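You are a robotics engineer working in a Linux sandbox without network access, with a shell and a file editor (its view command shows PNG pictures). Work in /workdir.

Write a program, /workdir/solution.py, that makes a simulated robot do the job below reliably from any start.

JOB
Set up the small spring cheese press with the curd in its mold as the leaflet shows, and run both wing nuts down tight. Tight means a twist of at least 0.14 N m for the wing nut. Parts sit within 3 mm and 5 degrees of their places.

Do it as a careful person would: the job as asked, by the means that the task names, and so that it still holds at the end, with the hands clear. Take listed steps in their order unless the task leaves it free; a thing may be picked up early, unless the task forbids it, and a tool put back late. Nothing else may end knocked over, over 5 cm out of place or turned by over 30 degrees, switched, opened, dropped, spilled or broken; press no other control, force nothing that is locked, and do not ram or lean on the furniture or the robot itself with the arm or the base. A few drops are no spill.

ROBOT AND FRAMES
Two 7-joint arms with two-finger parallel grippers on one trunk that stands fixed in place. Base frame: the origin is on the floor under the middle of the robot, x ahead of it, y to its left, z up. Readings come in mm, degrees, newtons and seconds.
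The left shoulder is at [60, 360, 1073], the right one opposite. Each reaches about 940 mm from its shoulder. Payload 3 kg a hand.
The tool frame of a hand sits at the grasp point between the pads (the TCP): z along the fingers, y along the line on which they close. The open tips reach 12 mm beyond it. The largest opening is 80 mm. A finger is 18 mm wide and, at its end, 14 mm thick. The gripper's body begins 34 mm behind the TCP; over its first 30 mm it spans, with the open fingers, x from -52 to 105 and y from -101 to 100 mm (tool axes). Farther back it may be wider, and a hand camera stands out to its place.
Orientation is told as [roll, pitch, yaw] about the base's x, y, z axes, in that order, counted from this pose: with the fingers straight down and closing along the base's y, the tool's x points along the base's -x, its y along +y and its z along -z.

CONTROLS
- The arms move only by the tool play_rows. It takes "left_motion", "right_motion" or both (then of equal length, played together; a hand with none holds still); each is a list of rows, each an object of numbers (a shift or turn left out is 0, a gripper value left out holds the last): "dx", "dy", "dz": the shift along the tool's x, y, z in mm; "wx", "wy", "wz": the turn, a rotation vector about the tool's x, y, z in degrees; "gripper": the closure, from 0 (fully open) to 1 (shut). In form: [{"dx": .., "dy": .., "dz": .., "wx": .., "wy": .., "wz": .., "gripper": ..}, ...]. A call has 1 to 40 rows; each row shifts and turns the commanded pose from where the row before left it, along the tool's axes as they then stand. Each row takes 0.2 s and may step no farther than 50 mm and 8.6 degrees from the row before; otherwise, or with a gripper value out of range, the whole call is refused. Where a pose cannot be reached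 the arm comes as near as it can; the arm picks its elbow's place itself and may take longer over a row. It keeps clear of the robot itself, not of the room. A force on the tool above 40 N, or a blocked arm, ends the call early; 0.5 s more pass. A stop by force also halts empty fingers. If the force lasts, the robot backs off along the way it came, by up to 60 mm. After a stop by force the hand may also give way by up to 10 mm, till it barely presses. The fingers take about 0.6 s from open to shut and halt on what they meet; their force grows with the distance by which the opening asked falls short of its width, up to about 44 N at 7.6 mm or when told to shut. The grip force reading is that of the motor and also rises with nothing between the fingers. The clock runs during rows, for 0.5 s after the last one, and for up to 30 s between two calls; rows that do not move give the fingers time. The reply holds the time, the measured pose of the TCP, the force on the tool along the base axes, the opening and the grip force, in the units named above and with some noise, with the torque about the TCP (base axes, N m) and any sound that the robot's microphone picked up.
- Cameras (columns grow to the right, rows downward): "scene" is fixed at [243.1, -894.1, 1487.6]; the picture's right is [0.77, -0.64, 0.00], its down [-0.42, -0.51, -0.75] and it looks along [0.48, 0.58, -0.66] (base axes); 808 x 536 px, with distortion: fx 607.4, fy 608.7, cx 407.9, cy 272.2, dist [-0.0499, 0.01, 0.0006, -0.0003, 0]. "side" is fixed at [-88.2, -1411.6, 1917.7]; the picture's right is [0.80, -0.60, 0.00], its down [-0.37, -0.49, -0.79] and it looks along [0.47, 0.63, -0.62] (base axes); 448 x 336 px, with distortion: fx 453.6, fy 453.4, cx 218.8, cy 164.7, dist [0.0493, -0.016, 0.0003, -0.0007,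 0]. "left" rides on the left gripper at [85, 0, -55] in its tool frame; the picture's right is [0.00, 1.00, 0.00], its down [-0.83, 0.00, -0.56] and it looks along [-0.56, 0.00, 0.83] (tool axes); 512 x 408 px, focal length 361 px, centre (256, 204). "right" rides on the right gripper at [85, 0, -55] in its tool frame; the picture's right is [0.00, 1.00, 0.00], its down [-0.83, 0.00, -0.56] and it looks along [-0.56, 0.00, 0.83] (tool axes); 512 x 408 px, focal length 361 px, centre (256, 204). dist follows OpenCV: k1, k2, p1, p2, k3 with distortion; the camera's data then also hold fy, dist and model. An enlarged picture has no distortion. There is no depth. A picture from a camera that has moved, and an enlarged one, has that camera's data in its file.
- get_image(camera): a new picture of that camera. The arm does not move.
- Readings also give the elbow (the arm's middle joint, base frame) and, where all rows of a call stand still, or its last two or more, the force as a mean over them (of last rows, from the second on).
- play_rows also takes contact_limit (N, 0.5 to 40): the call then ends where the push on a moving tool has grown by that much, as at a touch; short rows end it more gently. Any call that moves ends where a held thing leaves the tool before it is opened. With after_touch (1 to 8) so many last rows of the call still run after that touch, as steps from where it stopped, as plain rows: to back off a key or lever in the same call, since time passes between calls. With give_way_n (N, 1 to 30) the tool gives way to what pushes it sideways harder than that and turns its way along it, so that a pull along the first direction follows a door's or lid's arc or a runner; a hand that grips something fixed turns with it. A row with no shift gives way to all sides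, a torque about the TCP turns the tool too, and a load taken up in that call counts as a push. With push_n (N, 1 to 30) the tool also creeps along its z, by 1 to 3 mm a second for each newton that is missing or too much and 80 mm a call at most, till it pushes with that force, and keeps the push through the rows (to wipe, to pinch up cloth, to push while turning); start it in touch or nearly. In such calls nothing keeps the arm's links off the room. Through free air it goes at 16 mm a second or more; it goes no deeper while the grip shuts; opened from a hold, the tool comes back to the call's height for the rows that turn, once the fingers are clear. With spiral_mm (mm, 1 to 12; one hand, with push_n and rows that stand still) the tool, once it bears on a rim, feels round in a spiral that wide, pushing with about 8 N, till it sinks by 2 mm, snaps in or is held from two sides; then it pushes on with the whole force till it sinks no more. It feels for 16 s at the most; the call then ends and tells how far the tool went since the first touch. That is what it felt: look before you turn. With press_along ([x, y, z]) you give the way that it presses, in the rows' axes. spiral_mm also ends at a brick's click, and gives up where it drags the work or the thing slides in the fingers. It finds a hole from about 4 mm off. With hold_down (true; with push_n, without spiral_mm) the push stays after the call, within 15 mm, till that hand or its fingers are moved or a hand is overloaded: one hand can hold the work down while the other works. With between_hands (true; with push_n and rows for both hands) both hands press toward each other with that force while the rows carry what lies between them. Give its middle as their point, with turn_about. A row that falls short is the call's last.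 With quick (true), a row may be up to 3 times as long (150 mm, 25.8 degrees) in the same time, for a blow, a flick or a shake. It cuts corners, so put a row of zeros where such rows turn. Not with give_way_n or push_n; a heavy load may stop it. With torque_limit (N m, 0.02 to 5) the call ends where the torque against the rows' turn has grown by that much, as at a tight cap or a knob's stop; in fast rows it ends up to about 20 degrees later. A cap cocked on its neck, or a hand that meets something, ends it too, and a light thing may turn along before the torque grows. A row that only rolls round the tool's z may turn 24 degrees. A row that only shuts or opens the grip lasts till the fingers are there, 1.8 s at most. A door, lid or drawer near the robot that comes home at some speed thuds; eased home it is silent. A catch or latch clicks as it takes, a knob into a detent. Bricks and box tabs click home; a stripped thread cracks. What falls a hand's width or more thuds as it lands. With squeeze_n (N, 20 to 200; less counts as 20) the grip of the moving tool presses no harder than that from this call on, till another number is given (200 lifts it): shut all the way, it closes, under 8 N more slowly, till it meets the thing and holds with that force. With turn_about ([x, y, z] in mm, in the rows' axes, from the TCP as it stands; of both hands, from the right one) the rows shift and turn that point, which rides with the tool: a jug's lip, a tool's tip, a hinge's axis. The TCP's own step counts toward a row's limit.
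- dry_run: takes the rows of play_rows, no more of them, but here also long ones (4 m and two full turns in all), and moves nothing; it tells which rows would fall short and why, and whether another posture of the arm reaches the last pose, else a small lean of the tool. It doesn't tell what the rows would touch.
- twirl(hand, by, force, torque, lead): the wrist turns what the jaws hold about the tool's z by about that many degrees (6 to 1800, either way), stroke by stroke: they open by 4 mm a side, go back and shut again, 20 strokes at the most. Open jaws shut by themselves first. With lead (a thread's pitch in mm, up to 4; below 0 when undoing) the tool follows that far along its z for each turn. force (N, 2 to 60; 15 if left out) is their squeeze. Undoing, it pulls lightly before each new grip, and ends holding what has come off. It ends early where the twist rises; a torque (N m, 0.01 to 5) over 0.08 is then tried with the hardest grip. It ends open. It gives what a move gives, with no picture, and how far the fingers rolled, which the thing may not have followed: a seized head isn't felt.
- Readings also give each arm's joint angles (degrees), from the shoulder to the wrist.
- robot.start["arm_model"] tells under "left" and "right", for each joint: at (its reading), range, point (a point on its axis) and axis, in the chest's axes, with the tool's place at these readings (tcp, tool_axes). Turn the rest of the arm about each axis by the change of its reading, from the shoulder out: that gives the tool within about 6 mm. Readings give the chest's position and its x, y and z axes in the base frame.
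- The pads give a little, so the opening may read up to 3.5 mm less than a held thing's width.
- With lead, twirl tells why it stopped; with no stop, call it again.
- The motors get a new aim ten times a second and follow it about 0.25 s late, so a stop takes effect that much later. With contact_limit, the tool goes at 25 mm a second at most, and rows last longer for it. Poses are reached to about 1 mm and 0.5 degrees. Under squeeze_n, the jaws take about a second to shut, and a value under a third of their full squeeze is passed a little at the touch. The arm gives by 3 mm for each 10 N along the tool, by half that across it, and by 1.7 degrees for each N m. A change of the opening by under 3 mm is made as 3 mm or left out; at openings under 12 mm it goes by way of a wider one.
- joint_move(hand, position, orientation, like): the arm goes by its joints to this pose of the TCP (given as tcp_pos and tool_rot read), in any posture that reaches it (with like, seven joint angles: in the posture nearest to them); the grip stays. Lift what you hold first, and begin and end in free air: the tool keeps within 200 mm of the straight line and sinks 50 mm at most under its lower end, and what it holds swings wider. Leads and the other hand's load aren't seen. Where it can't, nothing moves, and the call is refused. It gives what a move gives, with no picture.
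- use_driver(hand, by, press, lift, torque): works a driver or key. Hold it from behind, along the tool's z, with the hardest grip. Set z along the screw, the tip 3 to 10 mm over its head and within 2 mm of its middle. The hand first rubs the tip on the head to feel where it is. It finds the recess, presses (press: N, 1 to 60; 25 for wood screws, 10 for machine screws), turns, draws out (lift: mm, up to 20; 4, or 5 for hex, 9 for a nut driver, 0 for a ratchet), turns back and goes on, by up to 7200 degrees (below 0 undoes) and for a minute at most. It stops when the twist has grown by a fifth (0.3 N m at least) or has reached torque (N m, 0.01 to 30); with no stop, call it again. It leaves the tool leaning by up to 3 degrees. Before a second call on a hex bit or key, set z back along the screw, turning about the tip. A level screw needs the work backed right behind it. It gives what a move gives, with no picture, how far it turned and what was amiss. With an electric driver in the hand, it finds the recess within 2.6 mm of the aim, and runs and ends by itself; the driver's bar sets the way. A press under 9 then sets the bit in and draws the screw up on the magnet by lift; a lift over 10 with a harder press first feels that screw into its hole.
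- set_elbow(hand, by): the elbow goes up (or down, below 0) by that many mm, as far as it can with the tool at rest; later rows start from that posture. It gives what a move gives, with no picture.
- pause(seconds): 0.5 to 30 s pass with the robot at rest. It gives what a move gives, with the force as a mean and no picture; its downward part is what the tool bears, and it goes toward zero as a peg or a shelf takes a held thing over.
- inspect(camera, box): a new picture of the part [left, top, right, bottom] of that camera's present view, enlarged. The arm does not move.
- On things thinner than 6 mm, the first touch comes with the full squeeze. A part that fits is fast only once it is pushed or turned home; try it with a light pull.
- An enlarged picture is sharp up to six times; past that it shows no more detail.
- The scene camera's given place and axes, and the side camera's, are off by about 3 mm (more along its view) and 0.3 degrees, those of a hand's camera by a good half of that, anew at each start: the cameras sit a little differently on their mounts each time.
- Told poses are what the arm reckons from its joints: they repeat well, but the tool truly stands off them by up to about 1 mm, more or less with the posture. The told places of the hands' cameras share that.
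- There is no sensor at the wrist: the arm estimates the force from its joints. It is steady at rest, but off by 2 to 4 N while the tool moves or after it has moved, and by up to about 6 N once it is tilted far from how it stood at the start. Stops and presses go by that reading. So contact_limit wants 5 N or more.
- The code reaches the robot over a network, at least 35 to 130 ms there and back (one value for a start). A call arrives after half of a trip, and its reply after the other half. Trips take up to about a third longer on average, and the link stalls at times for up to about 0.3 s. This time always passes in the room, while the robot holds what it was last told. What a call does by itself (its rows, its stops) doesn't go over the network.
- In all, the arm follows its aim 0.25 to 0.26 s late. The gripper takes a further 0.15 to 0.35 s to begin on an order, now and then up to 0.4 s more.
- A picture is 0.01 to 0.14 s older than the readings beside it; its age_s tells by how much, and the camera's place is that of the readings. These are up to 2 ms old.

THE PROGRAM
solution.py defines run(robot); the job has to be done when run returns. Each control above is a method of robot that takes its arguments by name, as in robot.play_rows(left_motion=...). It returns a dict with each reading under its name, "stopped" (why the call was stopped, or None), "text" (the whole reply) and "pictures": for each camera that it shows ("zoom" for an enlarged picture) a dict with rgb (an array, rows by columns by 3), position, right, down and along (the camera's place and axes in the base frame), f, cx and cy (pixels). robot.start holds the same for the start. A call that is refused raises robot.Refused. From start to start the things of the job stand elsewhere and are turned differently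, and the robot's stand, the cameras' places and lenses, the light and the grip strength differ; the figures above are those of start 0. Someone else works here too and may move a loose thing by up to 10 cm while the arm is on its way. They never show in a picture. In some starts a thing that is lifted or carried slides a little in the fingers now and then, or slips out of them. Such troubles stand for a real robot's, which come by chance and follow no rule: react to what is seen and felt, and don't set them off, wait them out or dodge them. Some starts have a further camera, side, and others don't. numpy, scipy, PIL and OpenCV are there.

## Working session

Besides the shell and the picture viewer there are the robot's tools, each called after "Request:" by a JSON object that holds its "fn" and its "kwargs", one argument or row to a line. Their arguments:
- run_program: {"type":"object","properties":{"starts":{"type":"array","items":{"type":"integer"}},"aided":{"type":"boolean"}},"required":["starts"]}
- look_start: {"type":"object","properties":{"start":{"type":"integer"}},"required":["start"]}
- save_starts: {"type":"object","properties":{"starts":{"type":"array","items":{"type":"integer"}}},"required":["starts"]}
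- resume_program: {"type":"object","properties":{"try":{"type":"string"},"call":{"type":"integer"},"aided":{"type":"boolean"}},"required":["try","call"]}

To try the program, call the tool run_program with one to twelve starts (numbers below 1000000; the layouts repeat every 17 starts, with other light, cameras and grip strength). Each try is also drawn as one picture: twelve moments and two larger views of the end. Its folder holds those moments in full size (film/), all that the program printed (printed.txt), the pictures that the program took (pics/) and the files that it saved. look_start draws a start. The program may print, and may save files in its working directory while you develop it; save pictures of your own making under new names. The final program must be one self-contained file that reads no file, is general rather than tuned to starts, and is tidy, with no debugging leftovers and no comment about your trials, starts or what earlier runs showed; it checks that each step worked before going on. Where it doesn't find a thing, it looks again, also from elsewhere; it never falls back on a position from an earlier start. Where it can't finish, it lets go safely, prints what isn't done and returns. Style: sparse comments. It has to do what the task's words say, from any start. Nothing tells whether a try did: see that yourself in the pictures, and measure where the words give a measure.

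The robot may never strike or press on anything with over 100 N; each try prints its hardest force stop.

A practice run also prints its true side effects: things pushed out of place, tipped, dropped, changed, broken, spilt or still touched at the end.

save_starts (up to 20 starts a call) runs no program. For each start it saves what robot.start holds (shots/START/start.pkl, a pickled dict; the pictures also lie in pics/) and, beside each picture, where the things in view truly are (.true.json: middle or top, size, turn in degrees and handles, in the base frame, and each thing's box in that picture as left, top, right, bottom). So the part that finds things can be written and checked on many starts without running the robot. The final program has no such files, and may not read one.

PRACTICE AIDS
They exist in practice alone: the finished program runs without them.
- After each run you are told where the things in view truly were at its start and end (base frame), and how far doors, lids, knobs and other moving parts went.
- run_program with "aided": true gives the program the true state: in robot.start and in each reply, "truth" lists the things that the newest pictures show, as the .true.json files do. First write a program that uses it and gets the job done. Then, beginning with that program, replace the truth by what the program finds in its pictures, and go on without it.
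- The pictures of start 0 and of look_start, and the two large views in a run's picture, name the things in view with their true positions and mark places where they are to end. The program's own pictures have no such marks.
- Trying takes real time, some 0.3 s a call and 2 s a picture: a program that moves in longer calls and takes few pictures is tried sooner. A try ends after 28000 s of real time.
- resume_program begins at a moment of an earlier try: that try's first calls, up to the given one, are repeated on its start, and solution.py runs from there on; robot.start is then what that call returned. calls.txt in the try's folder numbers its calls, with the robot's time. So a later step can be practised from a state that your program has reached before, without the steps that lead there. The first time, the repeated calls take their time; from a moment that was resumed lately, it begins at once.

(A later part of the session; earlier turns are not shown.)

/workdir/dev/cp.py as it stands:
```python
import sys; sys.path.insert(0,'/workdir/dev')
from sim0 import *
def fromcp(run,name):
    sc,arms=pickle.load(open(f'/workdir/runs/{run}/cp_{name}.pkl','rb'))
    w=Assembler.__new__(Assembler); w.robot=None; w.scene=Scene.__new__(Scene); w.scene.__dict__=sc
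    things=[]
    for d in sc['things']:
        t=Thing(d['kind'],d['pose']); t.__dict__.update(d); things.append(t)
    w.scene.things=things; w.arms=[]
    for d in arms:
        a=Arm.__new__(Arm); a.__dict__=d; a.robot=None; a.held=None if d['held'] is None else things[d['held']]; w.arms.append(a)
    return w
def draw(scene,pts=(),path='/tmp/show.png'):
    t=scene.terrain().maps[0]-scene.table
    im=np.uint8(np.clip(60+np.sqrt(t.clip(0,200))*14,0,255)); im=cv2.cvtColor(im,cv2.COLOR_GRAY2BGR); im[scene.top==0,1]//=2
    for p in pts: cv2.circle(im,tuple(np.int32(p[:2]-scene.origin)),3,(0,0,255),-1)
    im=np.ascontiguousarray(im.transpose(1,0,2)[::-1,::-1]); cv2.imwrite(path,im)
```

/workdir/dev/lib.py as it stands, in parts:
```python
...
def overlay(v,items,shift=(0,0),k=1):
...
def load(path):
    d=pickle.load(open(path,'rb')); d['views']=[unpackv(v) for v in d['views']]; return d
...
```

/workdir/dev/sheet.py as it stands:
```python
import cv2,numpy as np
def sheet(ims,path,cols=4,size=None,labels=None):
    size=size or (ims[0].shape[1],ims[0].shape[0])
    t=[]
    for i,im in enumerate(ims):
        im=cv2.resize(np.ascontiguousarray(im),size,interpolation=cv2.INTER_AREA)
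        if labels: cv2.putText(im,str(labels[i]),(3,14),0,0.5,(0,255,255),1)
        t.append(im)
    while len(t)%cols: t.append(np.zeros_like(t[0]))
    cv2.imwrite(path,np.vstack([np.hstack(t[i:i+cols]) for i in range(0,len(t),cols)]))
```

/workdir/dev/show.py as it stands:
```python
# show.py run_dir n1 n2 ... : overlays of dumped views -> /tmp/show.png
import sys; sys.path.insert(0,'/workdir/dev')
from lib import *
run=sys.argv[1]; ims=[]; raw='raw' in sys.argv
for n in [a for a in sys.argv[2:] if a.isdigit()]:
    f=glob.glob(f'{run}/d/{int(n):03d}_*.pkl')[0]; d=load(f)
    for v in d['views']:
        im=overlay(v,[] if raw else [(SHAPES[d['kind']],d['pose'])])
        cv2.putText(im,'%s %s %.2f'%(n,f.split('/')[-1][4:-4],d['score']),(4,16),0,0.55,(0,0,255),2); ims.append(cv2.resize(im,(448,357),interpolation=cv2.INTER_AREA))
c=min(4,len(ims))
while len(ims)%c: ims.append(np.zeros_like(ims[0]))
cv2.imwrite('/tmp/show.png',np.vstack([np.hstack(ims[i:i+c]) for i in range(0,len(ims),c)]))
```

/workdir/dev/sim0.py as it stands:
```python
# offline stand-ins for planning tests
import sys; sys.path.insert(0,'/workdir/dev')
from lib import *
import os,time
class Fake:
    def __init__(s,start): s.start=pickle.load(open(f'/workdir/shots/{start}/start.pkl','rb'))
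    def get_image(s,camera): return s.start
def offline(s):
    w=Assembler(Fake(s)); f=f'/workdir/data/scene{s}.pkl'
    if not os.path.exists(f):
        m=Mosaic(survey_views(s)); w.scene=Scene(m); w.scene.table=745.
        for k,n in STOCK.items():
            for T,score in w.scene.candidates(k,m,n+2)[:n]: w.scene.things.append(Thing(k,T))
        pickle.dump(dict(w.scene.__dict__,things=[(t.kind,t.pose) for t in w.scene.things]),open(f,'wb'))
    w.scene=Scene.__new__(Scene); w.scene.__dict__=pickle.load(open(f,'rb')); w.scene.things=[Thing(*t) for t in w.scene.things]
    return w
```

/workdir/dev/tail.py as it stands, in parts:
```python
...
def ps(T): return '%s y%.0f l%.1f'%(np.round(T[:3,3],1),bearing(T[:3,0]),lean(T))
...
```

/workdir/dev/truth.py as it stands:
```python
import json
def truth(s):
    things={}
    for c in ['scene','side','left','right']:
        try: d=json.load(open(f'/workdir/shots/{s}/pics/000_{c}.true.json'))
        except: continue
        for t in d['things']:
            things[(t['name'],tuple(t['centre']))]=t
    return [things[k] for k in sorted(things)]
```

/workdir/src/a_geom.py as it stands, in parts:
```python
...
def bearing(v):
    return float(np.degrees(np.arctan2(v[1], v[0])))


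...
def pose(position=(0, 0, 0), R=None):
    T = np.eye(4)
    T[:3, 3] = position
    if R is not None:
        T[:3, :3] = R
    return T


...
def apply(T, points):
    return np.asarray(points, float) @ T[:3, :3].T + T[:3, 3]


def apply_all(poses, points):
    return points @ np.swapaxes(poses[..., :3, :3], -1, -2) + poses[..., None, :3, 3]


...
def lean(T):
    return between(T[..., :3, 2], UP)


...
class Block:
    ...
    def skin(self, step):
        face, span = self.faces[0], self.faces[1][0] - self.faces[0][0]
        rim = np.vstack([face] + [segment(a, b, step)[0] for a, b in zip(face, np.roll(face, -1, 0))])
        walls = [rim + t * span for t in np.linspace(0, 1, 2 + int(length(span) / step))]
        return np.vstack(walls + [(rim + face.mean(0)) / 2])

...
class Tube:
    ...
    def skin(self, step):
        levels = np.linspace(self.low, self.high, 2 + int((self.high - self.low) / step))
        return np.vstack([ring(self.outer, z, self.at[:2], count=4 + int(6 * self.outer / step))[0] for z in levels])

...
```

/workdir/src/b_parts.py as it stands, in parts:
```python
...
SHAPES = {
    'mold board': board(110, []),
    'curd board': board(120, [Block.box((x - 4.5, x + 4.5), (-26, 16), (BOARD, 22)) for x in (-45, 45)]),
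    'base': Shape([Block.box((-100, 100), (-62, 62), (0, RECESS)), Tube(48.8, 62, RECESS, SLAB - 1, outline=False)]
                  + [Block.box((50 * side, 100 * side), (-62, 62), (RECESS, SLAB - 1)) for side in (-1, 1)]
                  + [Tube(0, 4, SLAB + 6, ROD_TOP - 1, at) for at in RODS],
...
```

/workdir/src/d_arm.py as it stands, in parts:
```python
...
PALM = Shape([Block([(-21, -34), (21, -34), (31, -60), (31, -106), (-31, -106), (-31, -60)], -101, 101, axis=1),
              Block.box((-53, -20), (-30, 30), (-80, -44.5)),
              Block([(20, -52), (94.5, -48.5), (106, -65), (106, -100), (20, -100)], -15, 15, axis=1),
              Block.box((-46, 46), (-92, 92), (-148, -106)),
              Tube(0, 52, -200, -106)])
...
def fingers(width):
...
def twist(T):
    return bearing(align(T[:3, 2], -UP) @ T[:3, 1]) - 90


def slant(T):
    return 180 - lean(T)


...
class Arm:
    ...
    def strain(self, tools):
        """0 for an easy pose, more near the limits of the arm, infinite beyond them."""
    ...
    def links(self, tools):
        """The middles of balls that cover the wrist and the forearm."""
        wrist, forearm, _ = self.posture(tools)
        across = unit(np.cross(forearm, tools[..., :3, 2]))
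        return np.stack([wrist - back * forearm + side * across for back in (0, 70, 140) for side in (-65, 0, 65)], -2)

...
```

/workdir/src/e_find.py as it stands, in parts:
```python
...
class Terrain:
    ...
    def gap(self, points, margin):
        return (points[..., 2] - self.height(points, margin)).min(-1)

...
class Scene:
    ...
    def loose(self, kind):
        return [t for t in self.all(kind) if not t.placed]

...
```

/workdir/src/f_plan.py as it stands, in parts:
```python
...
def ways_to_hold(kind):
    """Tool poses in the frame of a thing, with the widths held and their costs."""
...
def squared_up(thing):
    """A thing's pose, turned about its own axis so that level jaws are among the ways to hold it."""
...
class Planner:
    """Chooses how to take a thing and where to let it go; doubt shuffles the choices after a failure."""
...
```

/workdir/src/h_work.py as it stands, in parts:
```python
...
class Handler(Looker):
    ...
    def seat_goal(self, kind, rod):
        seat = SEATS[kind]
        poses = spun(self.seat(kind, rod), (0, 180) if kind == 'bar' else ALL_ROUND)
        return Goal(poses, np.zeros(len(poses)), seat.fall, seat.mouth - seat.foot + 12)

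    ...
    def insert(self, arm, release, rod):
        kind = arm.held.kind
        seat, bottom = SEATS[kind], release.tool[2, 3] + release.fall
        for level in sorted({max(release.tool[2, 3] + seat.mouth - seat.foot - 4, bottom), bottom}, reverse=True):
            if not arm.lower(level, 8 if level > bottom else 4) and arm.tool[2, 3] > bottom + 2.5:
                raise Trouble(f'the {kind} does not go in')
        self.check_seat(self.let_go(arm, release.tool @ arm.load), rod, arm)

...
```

```bash
cd /workdir; f(){ awk -v a=$2 -v b=$3 '$1+0>=a && $1+0<=b' runs/026_start$1/log.txt | grep -v "no reach" | sed -E 's/ q \[[^]]*\]//; s/ +/ /g; s/\(gain[^)]*\)//; s/; the commanded.*//; s/err \[[^]]*\] F \[[^]]*\] M [-0-9.]+//' | cut -c1-${4:-150}; }; echo "-- 3"; f 3 495 545 | grep -E "grip|STOP|feel|plan|recog" | head -9; echo "-- 4 cup"; f 4 728 830 | grep -E "grip|STOP|feel|plan|recog"| head -14; echo "-- 4 nut"; f 4 1200 1260 | grep -E "grip|STOP|feel|plan|recog"| head -10;  echo "-- 8"; f 8 1070 1136 | grep -E "grip|STOP|feel|plan|recog|SHOVE"| head -12
```

```text
-- 3
 500 grip 0.0 r [ 920.6 -519.5 768.4] y-15 s32.0  w 43.5 36.9 
 501 feel #45 pusher 0.89  shift [-1.01 -0.08 0.49] turn [ 0.2 -0.5 -0.1] w 43.5
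 501 plan pusher n1 right grasp 0.0 [ 920.9 -519. 793.4] y-15 s32.0 open 0 -> stage 2.3 [ 736.7 -646.4 769.6] y45 s24.0 fall 0.0 lean 8 0.9s
 501 plan pusher n1 right grasp 0.0 [ 920.9 -519. 793.4] y-15 s32.0 open 0 -> stage 2.3 [ 736.7 -646.4 769.6] y45 s24.0 fall 0.0 lean 8 0.9s
 506 STOP r [ 809.3 -597.6 805.7] y22 s23.5  w 0.0 28.7 ['stopped in row 9 (right hand): the held thing left the tool
 526 plan pusher n40 right grasp 2.3 [ 858.4 -567.1 781. ] y-0 s15.8 open 61 -> final 0.4 [ 713.8 -176.5 842.8] y110 s16.0 fall 0.0 lean 0 0.1s
 535 recognise #46 pusher 0.75 [ 858.4 -567.3 758.4] y0 l0.1 mid [ 858.5 -567.3 773.4] moved [-0.8 -0.4 0.3]
 535 plan pusher n41 right grasp 0.9 [ 857.7 -567.1 781.3] y-15 s15.9 open 61 -> final 0.4 [ 712.7 -175.6 842.8] y-10 s16.0 fall 0.0 lean 0 0.0s
 540 grip 61.0 r [ 858.2 -567.2 833.3] y-15 s15.8  w 60.9 0.0 
-- 4 cup
 731 grip 0.0 r [ 793. -618.4 767.3] y85 s14.3  w 22.9 16.2 
 732 feel #70 cup 0.86  shift [ 0.02 0.01 -0.11] turn [0.1 0.4 0.2] w 22.9
 732 plan cup n1 right grasp 0.0 [ 793.5 -618.5 792.6] y84 s14.4 open 0 -> stage 3.7 [ 784.4 -580.8 774.7] y-120 s48.0 fall 0.0 lean 28 0.8s
 732 plan cup n1 right grasp 0.0 [ 793.5 -618.5 792.6] y84 s14.4 open 0 -> stage 3.7 [ 784.4 -580.8 774.7] y-120 s48.0 fall 0.0 lean 28 0.8s
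 742 feel #71 cup 0.90  shift [ 0.01 -0. 0.02] turn [-0. 0.2 -0.1] w 22.9
 748 grip 31.9 r [ 784.5 -580.3 774.5] y-120 s47.5  w 31.9 0.0 
 757 recognise #72 cup 0.83 [ 782. -577.4 757.3] y0 l0.2 mid [ 782. -577.4 762.8] moved [-6.4 -3.8 -5.1]
 757 plan cup n21 right grasp 0.7 [ 781.9 -577.3 770.3] y-90 s0.2 open 39 -> final 0.0 [ 778.3 -177. 875.8] y8 s0.0 fall 0.0 lean 0 0.0s
 764 recognise #73 cup 0.79 [ 782.3 -577.3 758. ] y0 l0.3 mid [ 782.3 -577.3 763.5] moved [0.3 0.1 0.7]
 764 plan cup n24 right grasp 0.2 [ 782.3 -576.8 771. ] y-90 s4.2 open 39 -> final 0.0 [ 777.9 -176.8 875.8] y-22 s4.0 fall 0.0 lean 0 0.0s
 770 grip 39.0 r [ 782.5 -576.5 813.9] y-90 s4.2  w 38.9 0.1 
 776 grip 0.0 r [ 782.5 -576.8 771. ] y-90 s4.1  w 24.2 16.1 
 778 feel #75 cup 0.82  shift [-0.49 0.01 -0.04] turn [-1.1 0.1 0.1] w 24.2
 778 plan cup n1 right grasp 0.0 [ 781.8 -576.7 795.5] y-90 s4.2 open 0 -> final 0.0 [ 778.5 -177.8 875.4] y113 s4.1 fall 0.6 lean 0 0.0s
-- 4 nut
 1202 recognise #118 nut 0.60 [ 670.1 -387.4 765.8] y44 l90.0 mid [ 677.3 -394.7 765.8] moved [-2.7 -1.1 -0.3]
 1202 plan nut n56 right grasp 3.2 [ 680. -397.5 771.6] y134 s14.0 open 52 -> stage 3.5 [ 692.3 -378.7 777. ] y90 s48.0 fall 0.0 lean 28 1.0s
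 1208 recognise #119 nut 0.66 [ 669.8 -387.2 765.5] y44 l89.3 mid [ 677. -394.6 765.6] moved [-0.3 0.2 -0.2]
 1208 plan nut n51 right grasp 3.7 [ 679.7 -397.3 771.5] y134 s13.3 open 52 -> stage 3.5 [ 704.3 -378.6 777. ] y90 s48.0 fall 0.0 lean 28 1.0s
 1215 grip 52.5 r [ 680.4 -397.1 818.2] y134 s13.3  w 52.8 0.1 
 1223 grip 0.0 r [ 680. -396.7 771.8] y134 s13.3  w 36.7 15.9 
 1225 feel #121 nut 0.70  shift [ 0.11 -0.01 -0.31] turn [-0.2 -0.2 -0.2] w 36.7
 1225 plan nut n1 right grasp 0.0 [ 679.5 -396.7 796.5] y134 s13.3 open 0 -> stage 3.5 [ 680.3 -390.4 776.7] y90 s48.0 fall 0.0 lean 28 0.7s
 1225 plan nut n1 right grasp 0.0 [ 679.5 -396.7 796.5] y134 s13.3 open 0 -> stage 3.5 [ 680.3 -390.4 776.7] y90 s48.0 fall 0.0 lean 28 0.7s
 1228 STOP r [ 679.8 -394.3 796.2] y119 s11.4  w 16.9 0.1 ['stopped in row 5 (right hand): the held thing left the tool
-- 8
 1071 recognise #99 spring 0.43 [ 725.8 -615.2 745.7] y0 l0.1 mid [ 725.8 -615.3 759.7] moved [ 0.4 -0.7 0.2]
 1071 plan spring n47 right grasp 0.2 [ 725.8 -615.3 770.7] y0 s0.1 open 31 -> final 0.5 [ 752.4 -243.1 889.5] y-52 s0.0 fall 0.0 lean 0 0.0s
 1078 grip 30.6 r [ 727. -615.9 818.5] y-0 s0.1  w 30.8 0.0 
 1084 grip 0.0 r [ 725.4 -615.1 770.7] y0 s0.1  w 15.1 17.8 
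 1085 feel #101 spring 0.64  shift [-1.21 0.16 0.98] turn [-0.2 1.4 0. ] w 15.1
 1085 plan spring n1 right grasp 0.0 [ 725.2 -615.4 795.3] y0 s0.1 open 0 -> final 0.5 [ 751.2 -241.7 890.4] y-51 s1.4 fall 0.0 lean 0 0.0s
 1088 STOP r [ 748.3 -305.1 952. ] y-51 s1.4  w 8.2 0.0 ['heard: thud', 'stopped in row 10 (right hand): the held thing left the tool
 1129 recognise #102 spring 0.30 [ 749.4 -305.9 748.2] y-22 l89.5 mid [ 744.2 -318.9 748.3] moved [-1.9 -0.3 -2.8]
 1129 plan spring n0 none 0.0s
 1135 recognise #103 spring 0.29 [ 738.9 -333.1 747.8] y158 l93.1 mid [ 744. -320.1 747. ] moved [-0.2 -1.2 -1.3]
 1135 plan spring n0 none 0.0s
 1135 SHOVE spring None 0.1s
```

```bash
cd /workdir; f(){ awk -v a=$2 -v b=$3 '$1+0>=a && $1+0<=b' runs/026_start$1/log.txt | grep -v "no reach" | sed -E 's/ q \[[^]]*\]//; s/ +/ /g; s/\(gain[^)]*\)//; s/; the commanded.*//; s/err \[[^]]*\] F \[[^]]*\] //' | cut -c1-${4:-150}; }; echo "-- 3"; f 3 1186 1600 | grep -E "NUT|TURN [0-9]|PRESS|rolled" | sed -E 's/F \[[^]]*\]//; s/STOP r \[[^]]*\]//' | cut -c1-135; echo "-- 4"; f 4 1100 1312 | grep -E "NUT|seatfit"; echo "-- 6"; f 6 1396 1690 | grep -E "NUT|TURN [0-9]|PRESS|rolled|seatfit"| sed -E 's/F \[[^]]*\]//; s/STOP r \[[^]]*\]//' | cut -c1-135 | tail -22
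```

```text
-- 3
 1190 NUT gap 6.2 off [ 0.4 -0.35]
 1276  y-112 s0.4 M 0.0 w 57.9 0.2 ['fingers rolled: 1160.0', 'strokes: 7']
 1285 NUT gap 2.7 off [-0.58 -0.79]
 1352  y46 s0.6 M 0.13 w 57.6 0.0 ['fingers rolled: 544.0', 'strokes: 6', 'stopped: the twist at the wrist rose to the tor
 1358 NUT gap -0.0 off [-0.56 -0.45]
 1374 TURN 32 sank -0.9 M -0.04  w 22.8 0.1 stopped in row 18 (right hand): the torque grew by the amount asked
 1375 TURN 4 sank 0.4 M -0.08  w 22.8 0.0 None
 1386 PRESS turned -18.6
 1392 NUT gap 6.0 off [1.29 0.93]
 1473  y-115 s0.1 M -0.02 w 57.6 0.0 ['fingers rolled: 1130.0', 'strokes: 7']
 1481 NUT gap 2.6 off [ 0.72 -0.28]
 1551  y73 s0.5 M 0.06 w 15.6 17.5 ['fingers rolled: 568.0', 'strokes: 5', 'stopped: the grip shut on nothing']
 1559 NUT gap 0.0 off [ 1.34 -0.04]
 1575 TURN 29 sank 0.0 M 0.51  w 20.4 21.8 stopped in row 16 (right hand): the torque grew by the amount asked
 1576 TURN 5 sank -0.1 M -0.08  w 23.1 0.0 None
 1586 PRESS turned -17.6
-- 4
 1117 seatfit #111 nut 0.50 [ 628.8 -160. 904.5] y47 l0.7
 1117 NUT gap 6.5 off [-0.44 -0.23]
 1303 seatfit #128 nut 0.54 [ 778.4 -173.8 904.5] y48 l0.8
 1303 NUT gap 6.5 off [ 1.48 -1.08]
 1309 seatfit #129 nut 0.13 [ 628.7 -156.2 904.6] y53 l1.1
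-- 6
 1401 seatfit #142 nut 0.41 [ 639. -153.6 904.2] y56 l1.1
 1401 NUT gap 6.3 off [ 2.08 -0.91]
 1486  y-115 s0.6 M -0.12 w 57.7 0.1 ['fingers rolled: 1160.0', 'strokes: 7']
 1496 seatfit #143 nut 0.40 [ 637.4 -152.9 899.1] y155 l0.6
 1496 NUT gap 1.2 off [ 0.48 -0.38]
 1559  y41 s0.4 M -0.09 w 57.7 0.0 ['fingers rolled: 544.0', 'strokes: 6', 'stopped: the twist at the wrist rose to the to
 1566 seatfit #144 nut 0.43 [ 637.8 -152.5 898.4] y130 l1.4
 1566 NUT gap 0.4 off [ 0.76 -0.14]
 1581 TURN 29 sank 0.1 M 0.23  w 21.4 12.9 stopped in row 16 (right hand): the torque grew by the amount asked
 1583 TURN 4 sank -0.3 M -0.05  w 22.5 0.1 None
 1593 seatfit #145 bar 0.41 [ 704.6 -183.2 849.8] y-27 l0.4
 1593 PRESS turned -12.4
 1599 seatfit #146 nut 0.41 [ 771.4 -216.7 904.5] y44 l1.1
 1599 NUT gap 6.6 off [1.03 0.44]
 1675  y-107 s0.4 M 0.0 w 57.7 0.0 ['fingers rolled: 1140.0', 'strokes: 7']
 1683 seatfit #147 nut 0.11 [ 768.9 -218.8 898.5] y156 l1.6
```

```bash
cd /workdir; cat src/c_fit.py; python3 dev/show.py runs/026_start4 128 129 && cp /tmp/show.png /tmp/a.png; python3 dev/show.py runs/026_start6 146 147; python3 -c "
import cv2,numpy as np
a=cv2.imread('/tmp/a.png');b=cv2.imread('/tmp/show.png'); cv2.imwrite('/tmp/show.png',cv2.resize(np.vstack([a,b]),None,fx=.7,fy=.7,interpolation=cv2.INTER_AREA))"
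```

```text
# ---------------------------------------------------------------- edge fitting

# How much larger or smaller than its shape a thing may look.
SWELL = 0.02


class Sight:
    """What a camera can see; covers are the shapes in its way, each with a pose and a margin."""

    def __init__(self, camera, f, centre, size, covers):
        self.camera, self.f, self.centre, self.size = camera, f, np.array(centre, float), np.array(size)
        self.eye = camera[:3, 3]
        self.covers = list(covers)

    def shift(self, by):
        self.camera = shifted(self.camera, by)
        self.eye = self.camera[:3, 3]

    def depth(self, points):
        return (points - self.eye) @ self.camera[:3, 2]

    def project(self, points):
        q = (points - self.eye) @ self.camera[:3, :3]
        return self.centre + self.f * q[..., :2] / np.maximum(q[..., 2:], 1.0)

    def inside(self, pixels, border=2):
        return ((pixels >= border) & (pixels <= self.size - 1 - border)).all(-1)

    def on_level(self, pixels, z):
        q = (np.asarray(pixels, float) - self.centre) / self.f
        rays = np.concatenate([q, np.ones_like(q[..., :1])], -1) @ self.camera[:3, :3].T
        return self.eye + rays * (z - self.eye[2]) / rays[..., 2:]

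    def covered(self, points, extra=0.0):
        hidden = np.zeros(len(points), bool)
        for shape, T, margin in self.covers:
            back = inverse(T)
            hidden |= shape.hides(apply(back, points), apply(back, self.eye), margin + extra)
        return hidden

    def sees(self, point):
        return bool(self.inside(self.project(point), 12)) and not self.covered(point[None], 4.0)[0]

    def outline(self, shape, T):
        """Edge points of a shape in the room and in the picture, with their normals there."""
        points, tangents = shape.edges(apply(inverse(T), self.eye))
        points, tangents = apply(T, points), tangents @ T[:3, :3].T
        pixels = self.project(points)
        keep = np.flatnonzero(self.inside(pixels) & ~self.covered(points))
        cells = np.round(pixels[keep] * self.depth(apply(T, shape.middle)) / self.f) @ (1, 1e4)
        keep = keep[np.unique(cells, return_index=True)[1]]
        points, pixels = points[keep], pixels[keep]
        along = unit(self.project(points + 0.1 * tangents[keep]) - pixels)
        return points, pixels, np.c_[-along[:, 1], along[:, 0]]


class View(Sight):
    def __init__(self, rgb, camera, f, centre, covers=()):
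        super().__init__(camera, f, centre, rgb.shape[1::-1], covers)
        self.rgb, self.slopes = rgb, {}
        mix = np.float32([[0.35, 0.5, 0.15], [1.6, -1.6, 0], [0.4, 0.4, -0.8]])
        self.tones = np.log(rgb.astype(np.float32) + 14.0) @ mix.T
        self.tones -= np.median(self.tones[::4, ::4].reshape(-1, 3), axis=0)

    def slope(self, blur):
        """Colour gradients at a blur in pixels, in units of a just clear edge."""
        level = int(round(2 * np.log2(max(blur, 1.0))))
        if level not in self.slopes:
            blur = 2 ** (level / 2)
            smooth = cv2.GaussianBlur(self.tones, (0, 0), blur)
            gx, gy = (cv2.Sobel(smooth, cv2.CV_32F, dx, 1 - dx, scale=blur / 3.2) for dx in (1, 0))
            usual = np.median(np.sqrt((gx[::4, ::4] ** 2 + gy[::4, ::4] ** 2).sum(-1)))
            clear = np.float32(0.03 + 1.5 * usual)
            self.slopes[level] = gx / clear, gy / clear
        return self.slopes[level]


def sample(image, pixels):
    pixels = pixels.astype(np.float32)
    return cv2.remap(image, pixels[..., 0], pixels[..., 1], cv2.INTER_LINEAR, borderMode=cv2.BORDER_REPLICATE)


def nearby_edges(view, pixels, normals, scale, reach):
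    """Offsets in mm and strengths of the picture's edges across each model point."""
    steps = np.linspace(-reach, reach, 31)
    line = pixels[:, None] + normals[:, None] * (steps * scale[:, None])[..., None]
    gx, gy = (sample(g, line) for g in view.slope(max(0.12, reach / 9) * np.median(scale)))
    nx, ny = normals[:, 0, None, None], normals[:, 1, None, None]
    across = np.linalg.norm(gx * nx + gy * ny, axis=-1)
    along = np.linalg.norm(gy * nx - gx * ny, axis=-1)
    left, mid, right = across[:, :-2], across[:, 1:-1], across[:, 2:]
    peak = (mid >= left) & (mid > right)
    offsets = steps[1:-1] + np.where(peak, (right - left) / (2 * (2 * mid - left - right) + 1e-9), 0) * reach / 15
    power = mid ** 2
    return offsets, peak * power / (power + 1.0 + 6.0 * along[:, 1:-1] ** 2)


class Fit:
    """Draws a shape's edges onto those of the pictures; score runs from 0 to 1.

    loose says how far the pose may shift along and turn about the axes, slack how far off each camera may stand.
    """

    def __init__(self, shape, start, views, loose, slack=0.4, axes=np.eye(3)):
        self.shape, self.pose, self.views, self.axes = shape, start, views, axes
        self.spread = np.r_[loose[:3], np.radians(loose[3:]), SWELL, np.full(2 * len(views), slack if len(views) > 1 else 1e-3)]
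        self.moved = np.zeros(len(self.spread))
        self.score = self.gain = 0.0

    def refine(self, *scales):
        for sigma in scales:
            self.step(sigma)
        return self

    def step(self, sigma):
        middle = apply(self.pose, self.shape.middle)
        terms = []
        for i, view in enumerate(self.views):
            points, pixels, normals = view.outline(self.shape, self.pose)
            if len(points) < 8:
                continue
            scale = view.f / view.depth(points)
            way = np.c_[normals, -((pixels - view.centre) * normals).sum(1) / view.f] @ view.camera[:3, :3].T
            own, spokes = slice(7 + 2 * i, 9 + 2 * i), (pixels - view.project(middle)) / scale[:, None]
            J = np.zeros((len(points), len(self.moved)))
            J[:, :3], J[:, 3:6], J[:, own] = way @ self.axes, np.cross(points - middle, way) @ self.axes, normals
            J[:, 6] = dot(spokes, normals)
            expected = pixels + (self.moved[own] + self.moved[6] * spokes) * scale[:, None]
            terms.append((J, *nearby_edges(view, expected, normals, scale, 3.5 * sigma)))
        if not terms:
            self.score = self.gain = 0.0
            return
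        J, offsets, strengths = (np.vstack(t) for t in zip(*terms))
        every = np.arange(len(J))
        step = np.zeros(len(self.moved))

        def votes(width):
            return strengths * np.exp(-0.5 * ((offsets - (J @ step)[:, None]) / width) ** 2)

        for width in np.array([1.3, 1.1, 1.0, 0.9, 0.8, 0.7]) * sigma:
            vote = votes(width)
            best = vote.argmax(1)
            weight = vote[every, best] / (1.5 * sigma) ** 2
            step = np.linalg.solve((J.T * weight) @ J + np.diag(self.spread ** -2),
                                   J.T @ (weight * offsets[every, best]) - self.moved / self.spread ** 2)
        self.moved += step
        turned = Rotation.from_rotvec(self.axes @ step[3:6]).as_matrix()
        self.pose = shifted(rotated(self.pose, turned, middle), self.axes @ step[:3])
        self.score = float(votes(sigma).max(1).mean())
        self.gain = (self.score - 0.2) * len(J) ** 0.5 - 0.1 * ((self.moved / self.spread) ** 2).sum()


def best_fit(fits, scales, merit=lambda fit: fit.gain):
    """Refines many fits, keeping the better ones from scale to scale."""
    for sigma in scales:
        fits = sorted((fit.refine(sigma) for fit in fits), key=merit, reverse=True)[:max(4, len(fits) // 3)]
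    return fits[0]
```

View /tmp/show.png

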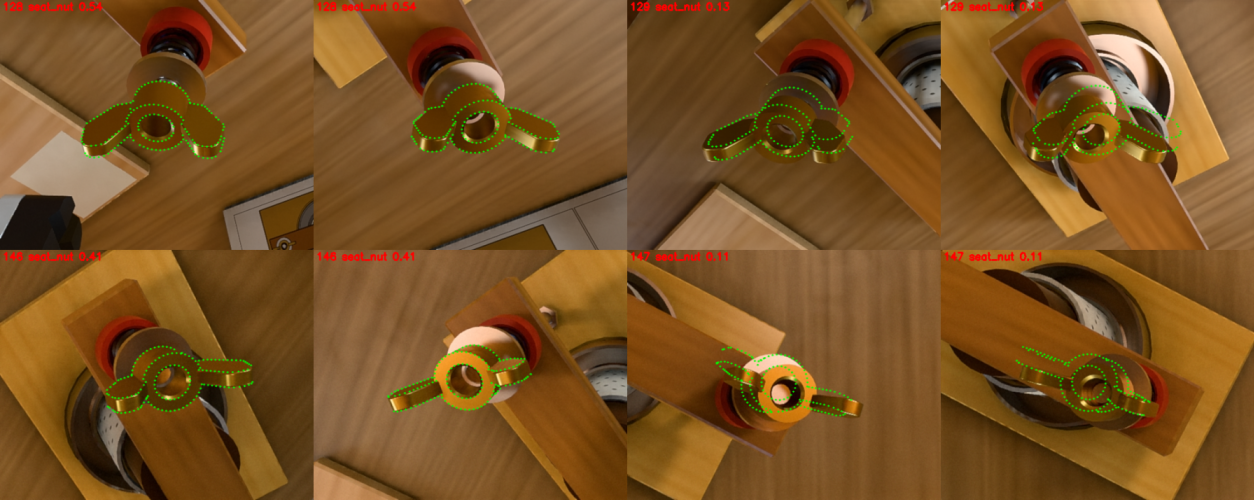

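```bash
cd /workdir; cat > /tmp/t.py <<'X'
import sys; sys.path.insert(0,'/workdir/dev')
from cp import *
w=fromcp('026_start8','spring0'); sc=w.scene
d=load('runs/026_start8/d/103_rec_spring.pkl'); t=sc.loose('spring')[0]; t.pose=d['pose']
print(ps(t.pose),t.middle,bearing(t.pose[:3,2]))
P=Planner(sc,w.arms,t,w.seat_goal('spring',1)); A=w.arms[1]; ter=P.terrain
fr=squared_up(t); rows=[]
for tools,width,cost in ways_to_hold('spring'):
    for T in fr@tools:
        if slant(T)<55 and abs(T[2,1])<0.4:
            tips=np.vstack([fingers(round(x)).skin(4) for x in (width,width+7)]); L=A.links(T)
            rows.append((width,twist(T),slant(T),A.strain(T),ter.gap(apply_all(T,tips),2),ter.gap(apply_all(T,PALM.skin(12)),7)-2,ter.gap(L,35)-58,ter.gap(L,60)-30))
rows=np.array(rows); o=np.argsort(-np.minimum(rows[:,4],rows[:,5:].min(1))+100*~np.isfinite(rows[:,3]))
print(rows[o[:8]].round(1))
draw(sc,[t.middle],'/tmp/a.png'); a=cv2.imread('/tmp/a.png')[200:560,480:900]
cv2.imwrite('/tmp/show.png',np.hstack([cv2.resize(a,(476,408))]+[overlay(v,[(t.shape,t.pose)]) for v in d['views']]))
X
python3 /tmp/t.py
```

```text
[ 738.9 -333.1  747.8] y158 l93.1 [ 744.04 -320.08  746.99] 68.35502028384774
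[[  16.6   72.2   27.     0.6  -13.8   -9.4  101.1  129.1]
 [  16.6   70.6   18.4    1.9  -16.1   -0.1  109.7  127. ]
 [  16.6 -116.6   33.9    0.1  -16.7  -16.1  106.9  120.9]
 [  16.6   65.    23.8    0.   -17.6   -9.   111.1  139.1]
 [  16.6 -111.6   46.9    0.   -17.9  -16.5   97.8  113.1]
 [  16.6   64.5   27.     0.   -18.2  -11.2  105.   133. ]
 [  16.6   71.7   23.8    1.2  -18.5   -1.4  100.4  128.4]
 [  16.6 -117.2   37.5    0.   -17.1  -18.7  100.8  114.8]]
```

View /tmp/show.png

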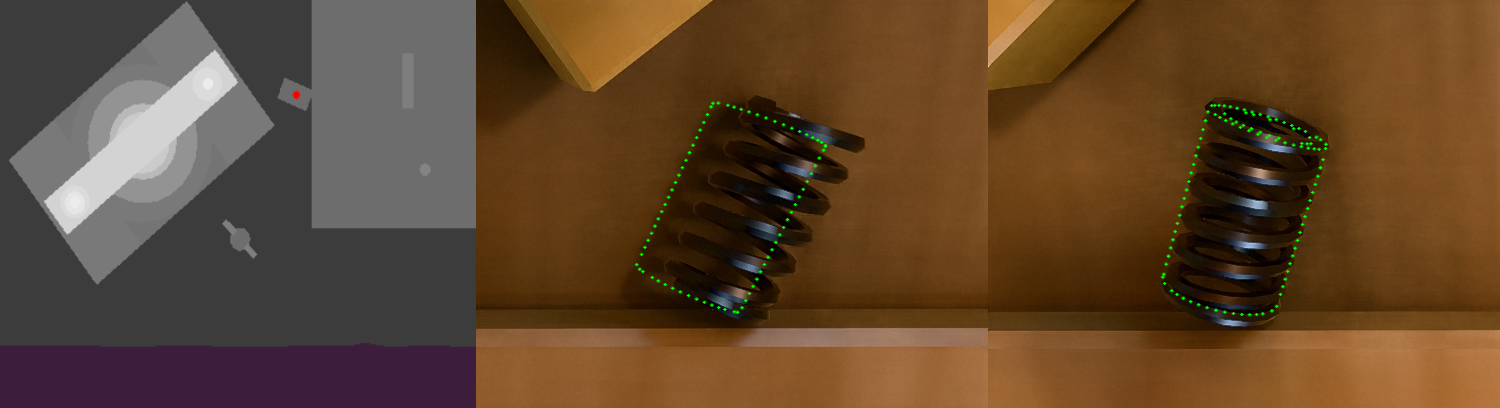

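```bash
cd /workdir; cat > /tmp/t.py <<'X'
import sys; sys.path.insert(0,'/workdir/dev')
from lib import *
ims=[]
for r,n in (('027_start2',1),('027_start2',3),('027_start3',1),('027_start3',3),('027_start8',1),('027_start19',1),('027_start19',4),('026_start6',47)):
    d=load(glob.glob(f'runs/{r}/d/{n:03d}_*')[0]); im=overlay(d['views'][0],[(SHAPES['curd'],d['before'])]); cv2.putText(im,r[4:]+' %d'%n,(4,20),0,0.7,(0,0,255),2); ims.append(im[:,56:456])
cv2.imwrite('/tmp/show.png',cv2.resize(np.vstack([np.hstack(ims[:4]),np.hstack(ims[4:])]),None,fx=.85,fy=.85,interpolation=cv2.INTER_AREA))
X
python3 /tmp/t.py
```

```text
(no output)
```

View /tmp/show.png

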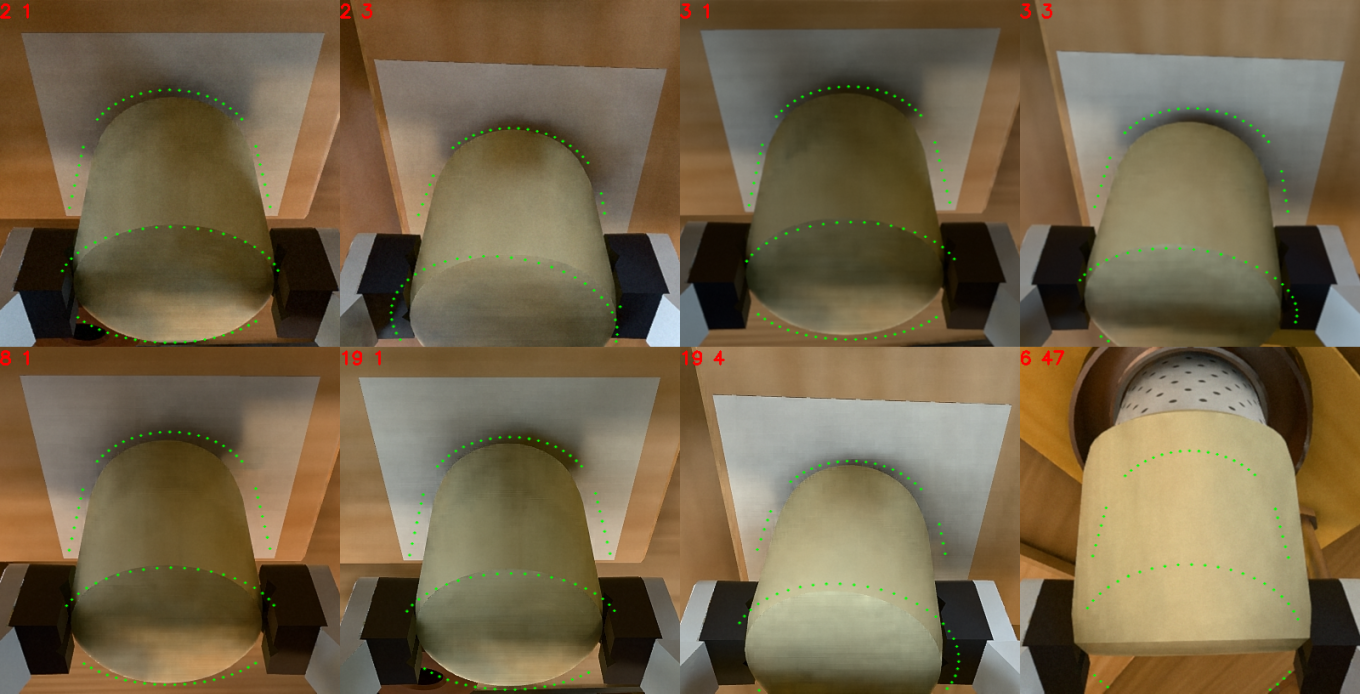

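```bash
cd /workdir; f(){ awk -v a=$2 -v b=$3 '$1+0>=a && $1+0<=b' runs/026_start$1/log.txt | grep -v "no reach" | sed -E 's/ q \[[^]]*\]//; s/ +/ /g; s/\(gain[^)]*\)//; s/; the commanded.*//; s/M [-0-9.]+//; s/\[.stopped.*//' | cut -c1-${4:-150}; }; P="STOP|feel|guide|lowered|seated|TROUBLE"; echo "-- 6 mold"; f 6 405 514 | grep -E "$P" | head -18; echo "-- 6 washer"; f 6 1048 1132 | grep -E "$P"; echo "-- 4 cup"; f 4 652 704 | grep -E "$P"; echo "-- 8 dish"; f 8 378 396 | grep -E "$P|plan|recog|confirm"
```

```text
-- 6 mold
 409 guide #32 dish 0.56 [ 713.1 -169.1 761.1] y-74 l0.3 moved [ 1.26 1.41 -0.3 ]
 418 feel #33 mold 0.53  shift [ 0.78 -0. 0.41] turn [-0. 1.5 -0. ] w 57.7
 425 lowered True 0.2 over the level F [-3.9 -2.7 1. ]
 426 STOP r [ 712.3 -172.2 816.8] y-104 s44.4 err [0. 0.6 2.1] F [-4.1, -3.8, 0.9]  w 57.7 23.9 
 426 lowered False 2.5 over the level F [-4.1 -3.8 0.9]
 426 TROUBLE the mold does not go in
 431 feel #34 mold 0.54  shift [ 1.2 -0. 1.81] turn [0.1 4. 0.1] w 57.7
 447 feel #35 mold 0.61  shift [0.43 0.01 0.99] turn [-0. 2. -0.] w 57.7
 452 lowered True 3.5 over the level F [-2.2 0.7 6.7]
 482 lowered True 0.1 over the level F [-1.1 -1.1 0.9]
 485 feel #39 mold 0.61  shift [ 0. -0.06 -0.16] turn [ 0.1 -0.8 -0. ] w 58.7
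 491 guide #40 dish 0.55 [ 711.7 -169.4 761.5] y-74 l0.3 moved [-1.32 -0.3 0.33]
 494 feel #41 mold 0.56  shift [-0.09 0.05 0.07] turn [-0.2 0.1 0. ] w 58.7
 501 lowered True 0.1 over the level F [-0.9 1. 1.8]
 502 lowered True 1.1 over the level F [0.2 0.9 2.4]
 512 seated True mold [ 0.12 -0.16 0.16] lean 0.3
-- 6 washer
 1048 feel #103 washer 0.93  shift [-0.09 -0.01 0.26] turn [-0.1 -0.3 -0. ] w 24.2
 1055 guide #104 rod 0.54 [ 638.9 -153.4 905. ] y-14 l0.1 moved [-0.47 -0.23 0.11]
 1064 feel #105 washer 0.78  shift [ 0.09 -0.01 -0.08] turn [-0. 0.5 -0. ] w 24.2
 1069 lowered True 2.6 over the level F [-1.8 0.1 5.3]
 1070 STOP r [ 637.3 -151.6 910.2] y136 s4.1 err [0.6 1.7 7.6] F [0.8, 0.8, 1.0]  w 24.2 19.2 
 1070 lowered False 5.0 over the level F [0.8 0.8 1. ]
 1070 TROUBLE the washer does not go in
 1075 feel #106 washer 0.65  shift [ 2.14 -0.02 -2.51] turn [ 0.1 -31.8 0.1] w 24.2
 1087 guide #107 rod 0.64 [ 638.8 -152.7 904.5] y-14 l0.1 moved [-0.08 0.73 -0.51]
 1090 feel #108 washer 0.74  shift [-1. -0.02 0.79] turn [-0.4 -5.7 -0.4] w 24.2
 1094 feel #109 washer 0.80  shift [-0.58 0.03 0.43] turn [ 0.3 -1.3 0.2] w 24.2
 1101 STOP r [ 642.9 -148.4 909.7] y46 s43.0 err [0. 0.6 3. ] F [4.5, 3.9, 0.7]  w 24.2 18.2 
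 1101 lowered False 3.9 over the level F [4.5 3.9 0.7]
 1101 TROUBLE the washer does not go in
 1105 feel #110 washer 0.84  shift [-0.36 -0.01 0.24] turn [0.1 0. 0.1] w 24.2
 1113 guide #111 rod 0.66 [ 638.3 -152.1 904.6] y-14 l0.2 moved [-0.46 0.65 0.05]
 1116 feel #112 washer 0.81  shift [-0.17 0. 0.15] turn [ 0.1 -0.3 0.1] w 24.2
 1120 lowered True -0.0 over the level F [4.9 2.1 0.4]
 1122 lowered True 0.2 over the level F [2.1 4.1 0.4]
 1131 seated True washer [1.03 0.38 1.55] lean 0.1
-- 4 cup
 654 feel #61 cup 0.81  shift [-0.08 0.04 0.11] turn [-0. 0.1 0. ] w 22.9
 660 guide #62 rod 0.70 [ 629.7 -159.5 903.8] y-7 l0.1 moved [-1.24 0.42 -0.96]
 662 feel #63 cup 0.79  shift [ 0.61 -0.01 1.62] turn [-0.3 -0.4 0. ] w 22.9
 667 lowered True -0.3 over the level F [ 0.4 -0.2 0.7]
 670 STOP l [ 630.9 -159.2 888.3] y-6 s4.0 err [ 2.8 1.3 11.7] F [1.2, -0.7, 2.0]  w 22.9 16.7 
 670 lowered False 10.9 over the level F [ 1.2 -0.7 2. ]
 670 TROUBLE the cup does not go in
 671 feel #64 cup 0.68  shift [-0.17 -0.01 0.15] turn [-0.1 0.4 0. ] w 22.9
 682 guide #65 rod 0.68 [ 629.3 -159.7 904.3] y-7 l0.2 moved [-0.41 -0.15 0.49]
 685 feel #66 cup 0.79  shift [-0.14 0.01 0.09] turn [ 0.2 -0.1 -0. ] w 22.9
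 689 lowered True 0.2 over the level F [1.1 0. 2.8]
 692 lowered True 0.4 over the level F [-0.1 -0.2 1.8]
 702 seated True cup [-0.61 0.3 -0.23] lean 0.1
-- 8 dish
 384 recognise #25 dish 0.62 [826. 205.2 753.1] y60 l0.3 mid [826. 205.2 764.1] moved [ 1.1 -0.9 -5.6]
 384 plan dish n68 left grasp 1.8 [779.4 212.5 778.3] y-105 s44.2 open 16 -> final 3.1 [ 672. -150.8 785. ] y-142 s44.0 fall 0.0 lean 0 0.1s
 387 confirm moved [ 0.7 0.26 -2.39]
 395 STOP l [780.7 212.2 782.6] y-105 s44.2 err [-0.7 -0.7 6. ] F [1.1, -0.5, 3.6]  w 15.7 0.2 
 395 lowered False 6.8 over the level F [ 1.1 -0.5 3.6]
 395 TROUBLE the fingers met something on the way to the dish
```

```bash
cd /workdir; cat > dev/t6.py <<'X'
# heights of recognised things against their floors
import sys; sys.path.insert(0,'/workdir/dev')
from lib import *
import collections
st=collections.defaultdict(list)
for f in sorted(sum((glob.glob(f'runs/{r}/d/*_rec_*.pkl') for r in sys.argv[1:]),[])):
    if int(f.split('/')[-1].split('_')[0])>147: continue
    d=pickle.load(open(f,'rb')); k=d['kind']
    if d['score']<0.25 or k=='base': continue
    sh=SHAPES[k]; low=apply(d['pose'],sh.corners)[:,2].min()+(-sh.corners[:,2].min() if lean(d['pose'])<15 else 0)
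    e=min((low-z for z in {'washer':(745,757,764.5),'bar':(767,)}.get(k,(745,757))),key=abs)
    st[k].append(e)
    if abs(e)>2.2 or 4<lean(d['pose'])<80: print(f[5:-4],'%.2f'%d['score'],ps(d['pose']),'e %.1f'%e)
for k,v in st.items(): print(k,len(v),'%.1f +- %.1f'%(np.mean(v),np.std(v)))
X
python3 dev/t6.py '026_*'
```

```text
026_start0/d/002_rec_nut 0.54 [704.7 -41.9 753.4] y-156 l80.0 e 0.1
026_start0/d/005_rec_nut 0.54 [704.8 -41.8 753.6] y-156 l79.9 e 0.3
026_start0/d/022_rec_dish 0.60 [858.9 159.3 753.4] y-0 l0.3 e -3.9
026_start0/d/026_rec_dish 0.53 [ 592.5 -285.9  743.2] y-0 l0.6 e -2.3
026_start4/d/005_rec_spring 0.26 [648.6  62.  749.6] y-89 l84.4 e -3.5
026_start8/d/025_rec_dish 0.62 [826.  205.2 753.1] y60 l0.3 e -4.1
026_start8/d/063_rec_pusher 0.71 [ 886.7 -553.3  754. ] y68 l23.1 e -0.3
026_start8/d/102_rec_spring 0.30 [ 749.4 -305.9  748.2] y-22 l89.5 e -5.0
026_start8/d/103_rec_spring 0.29 [ 738.9 -333.1  747.8] y158 l93.1 e -6.9
026_start8/d/104_rec_spring 0.27 [ 739.  -332.9  747.1] y159 l94.4 e -8.1
026_start8/d/105_rec_spring 0.27 [ 739.7 -332.7  748.3] y161 l94.0 e -6.8
026_start8/d/106_rec_spring 0.26 [ 738.6 -332.8  747.1] y159 l92.5 e -7.3
026_start8/d/107_rec_spring 0.29 [ 748.9 -306.3  747.3] y-20 l85.7 e -5.8
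026_start8/d/108_rec_spring 0.27 [ 748.6 -305.8  746. ] y-19 l85.3 e -7.1
026_start8/d/110_rec_spring 0.27 [ 748.7 -306.4  746.5] y-20 l85.7 e -6.6
026_start8/d/111_rec_spring 0.29 [ 739.3 -333.2  748. ] y160 l94.2 e -7.1
nut 61 0.2 +- 0.7
spring 29 -2.2 +- 3.2
dish 16 -1.0 +- 1.4
mold 8 0.4 +- 0.6
curd 10 -1.2 +- 0.4
follower 7 0.6 +- 0.4
pusher 9 0.5 +- 0.5
bar 4 0.8 +- 0.5
cup 11 0.3 +- 0.5
washer 6 1.3 +- 0.2
```

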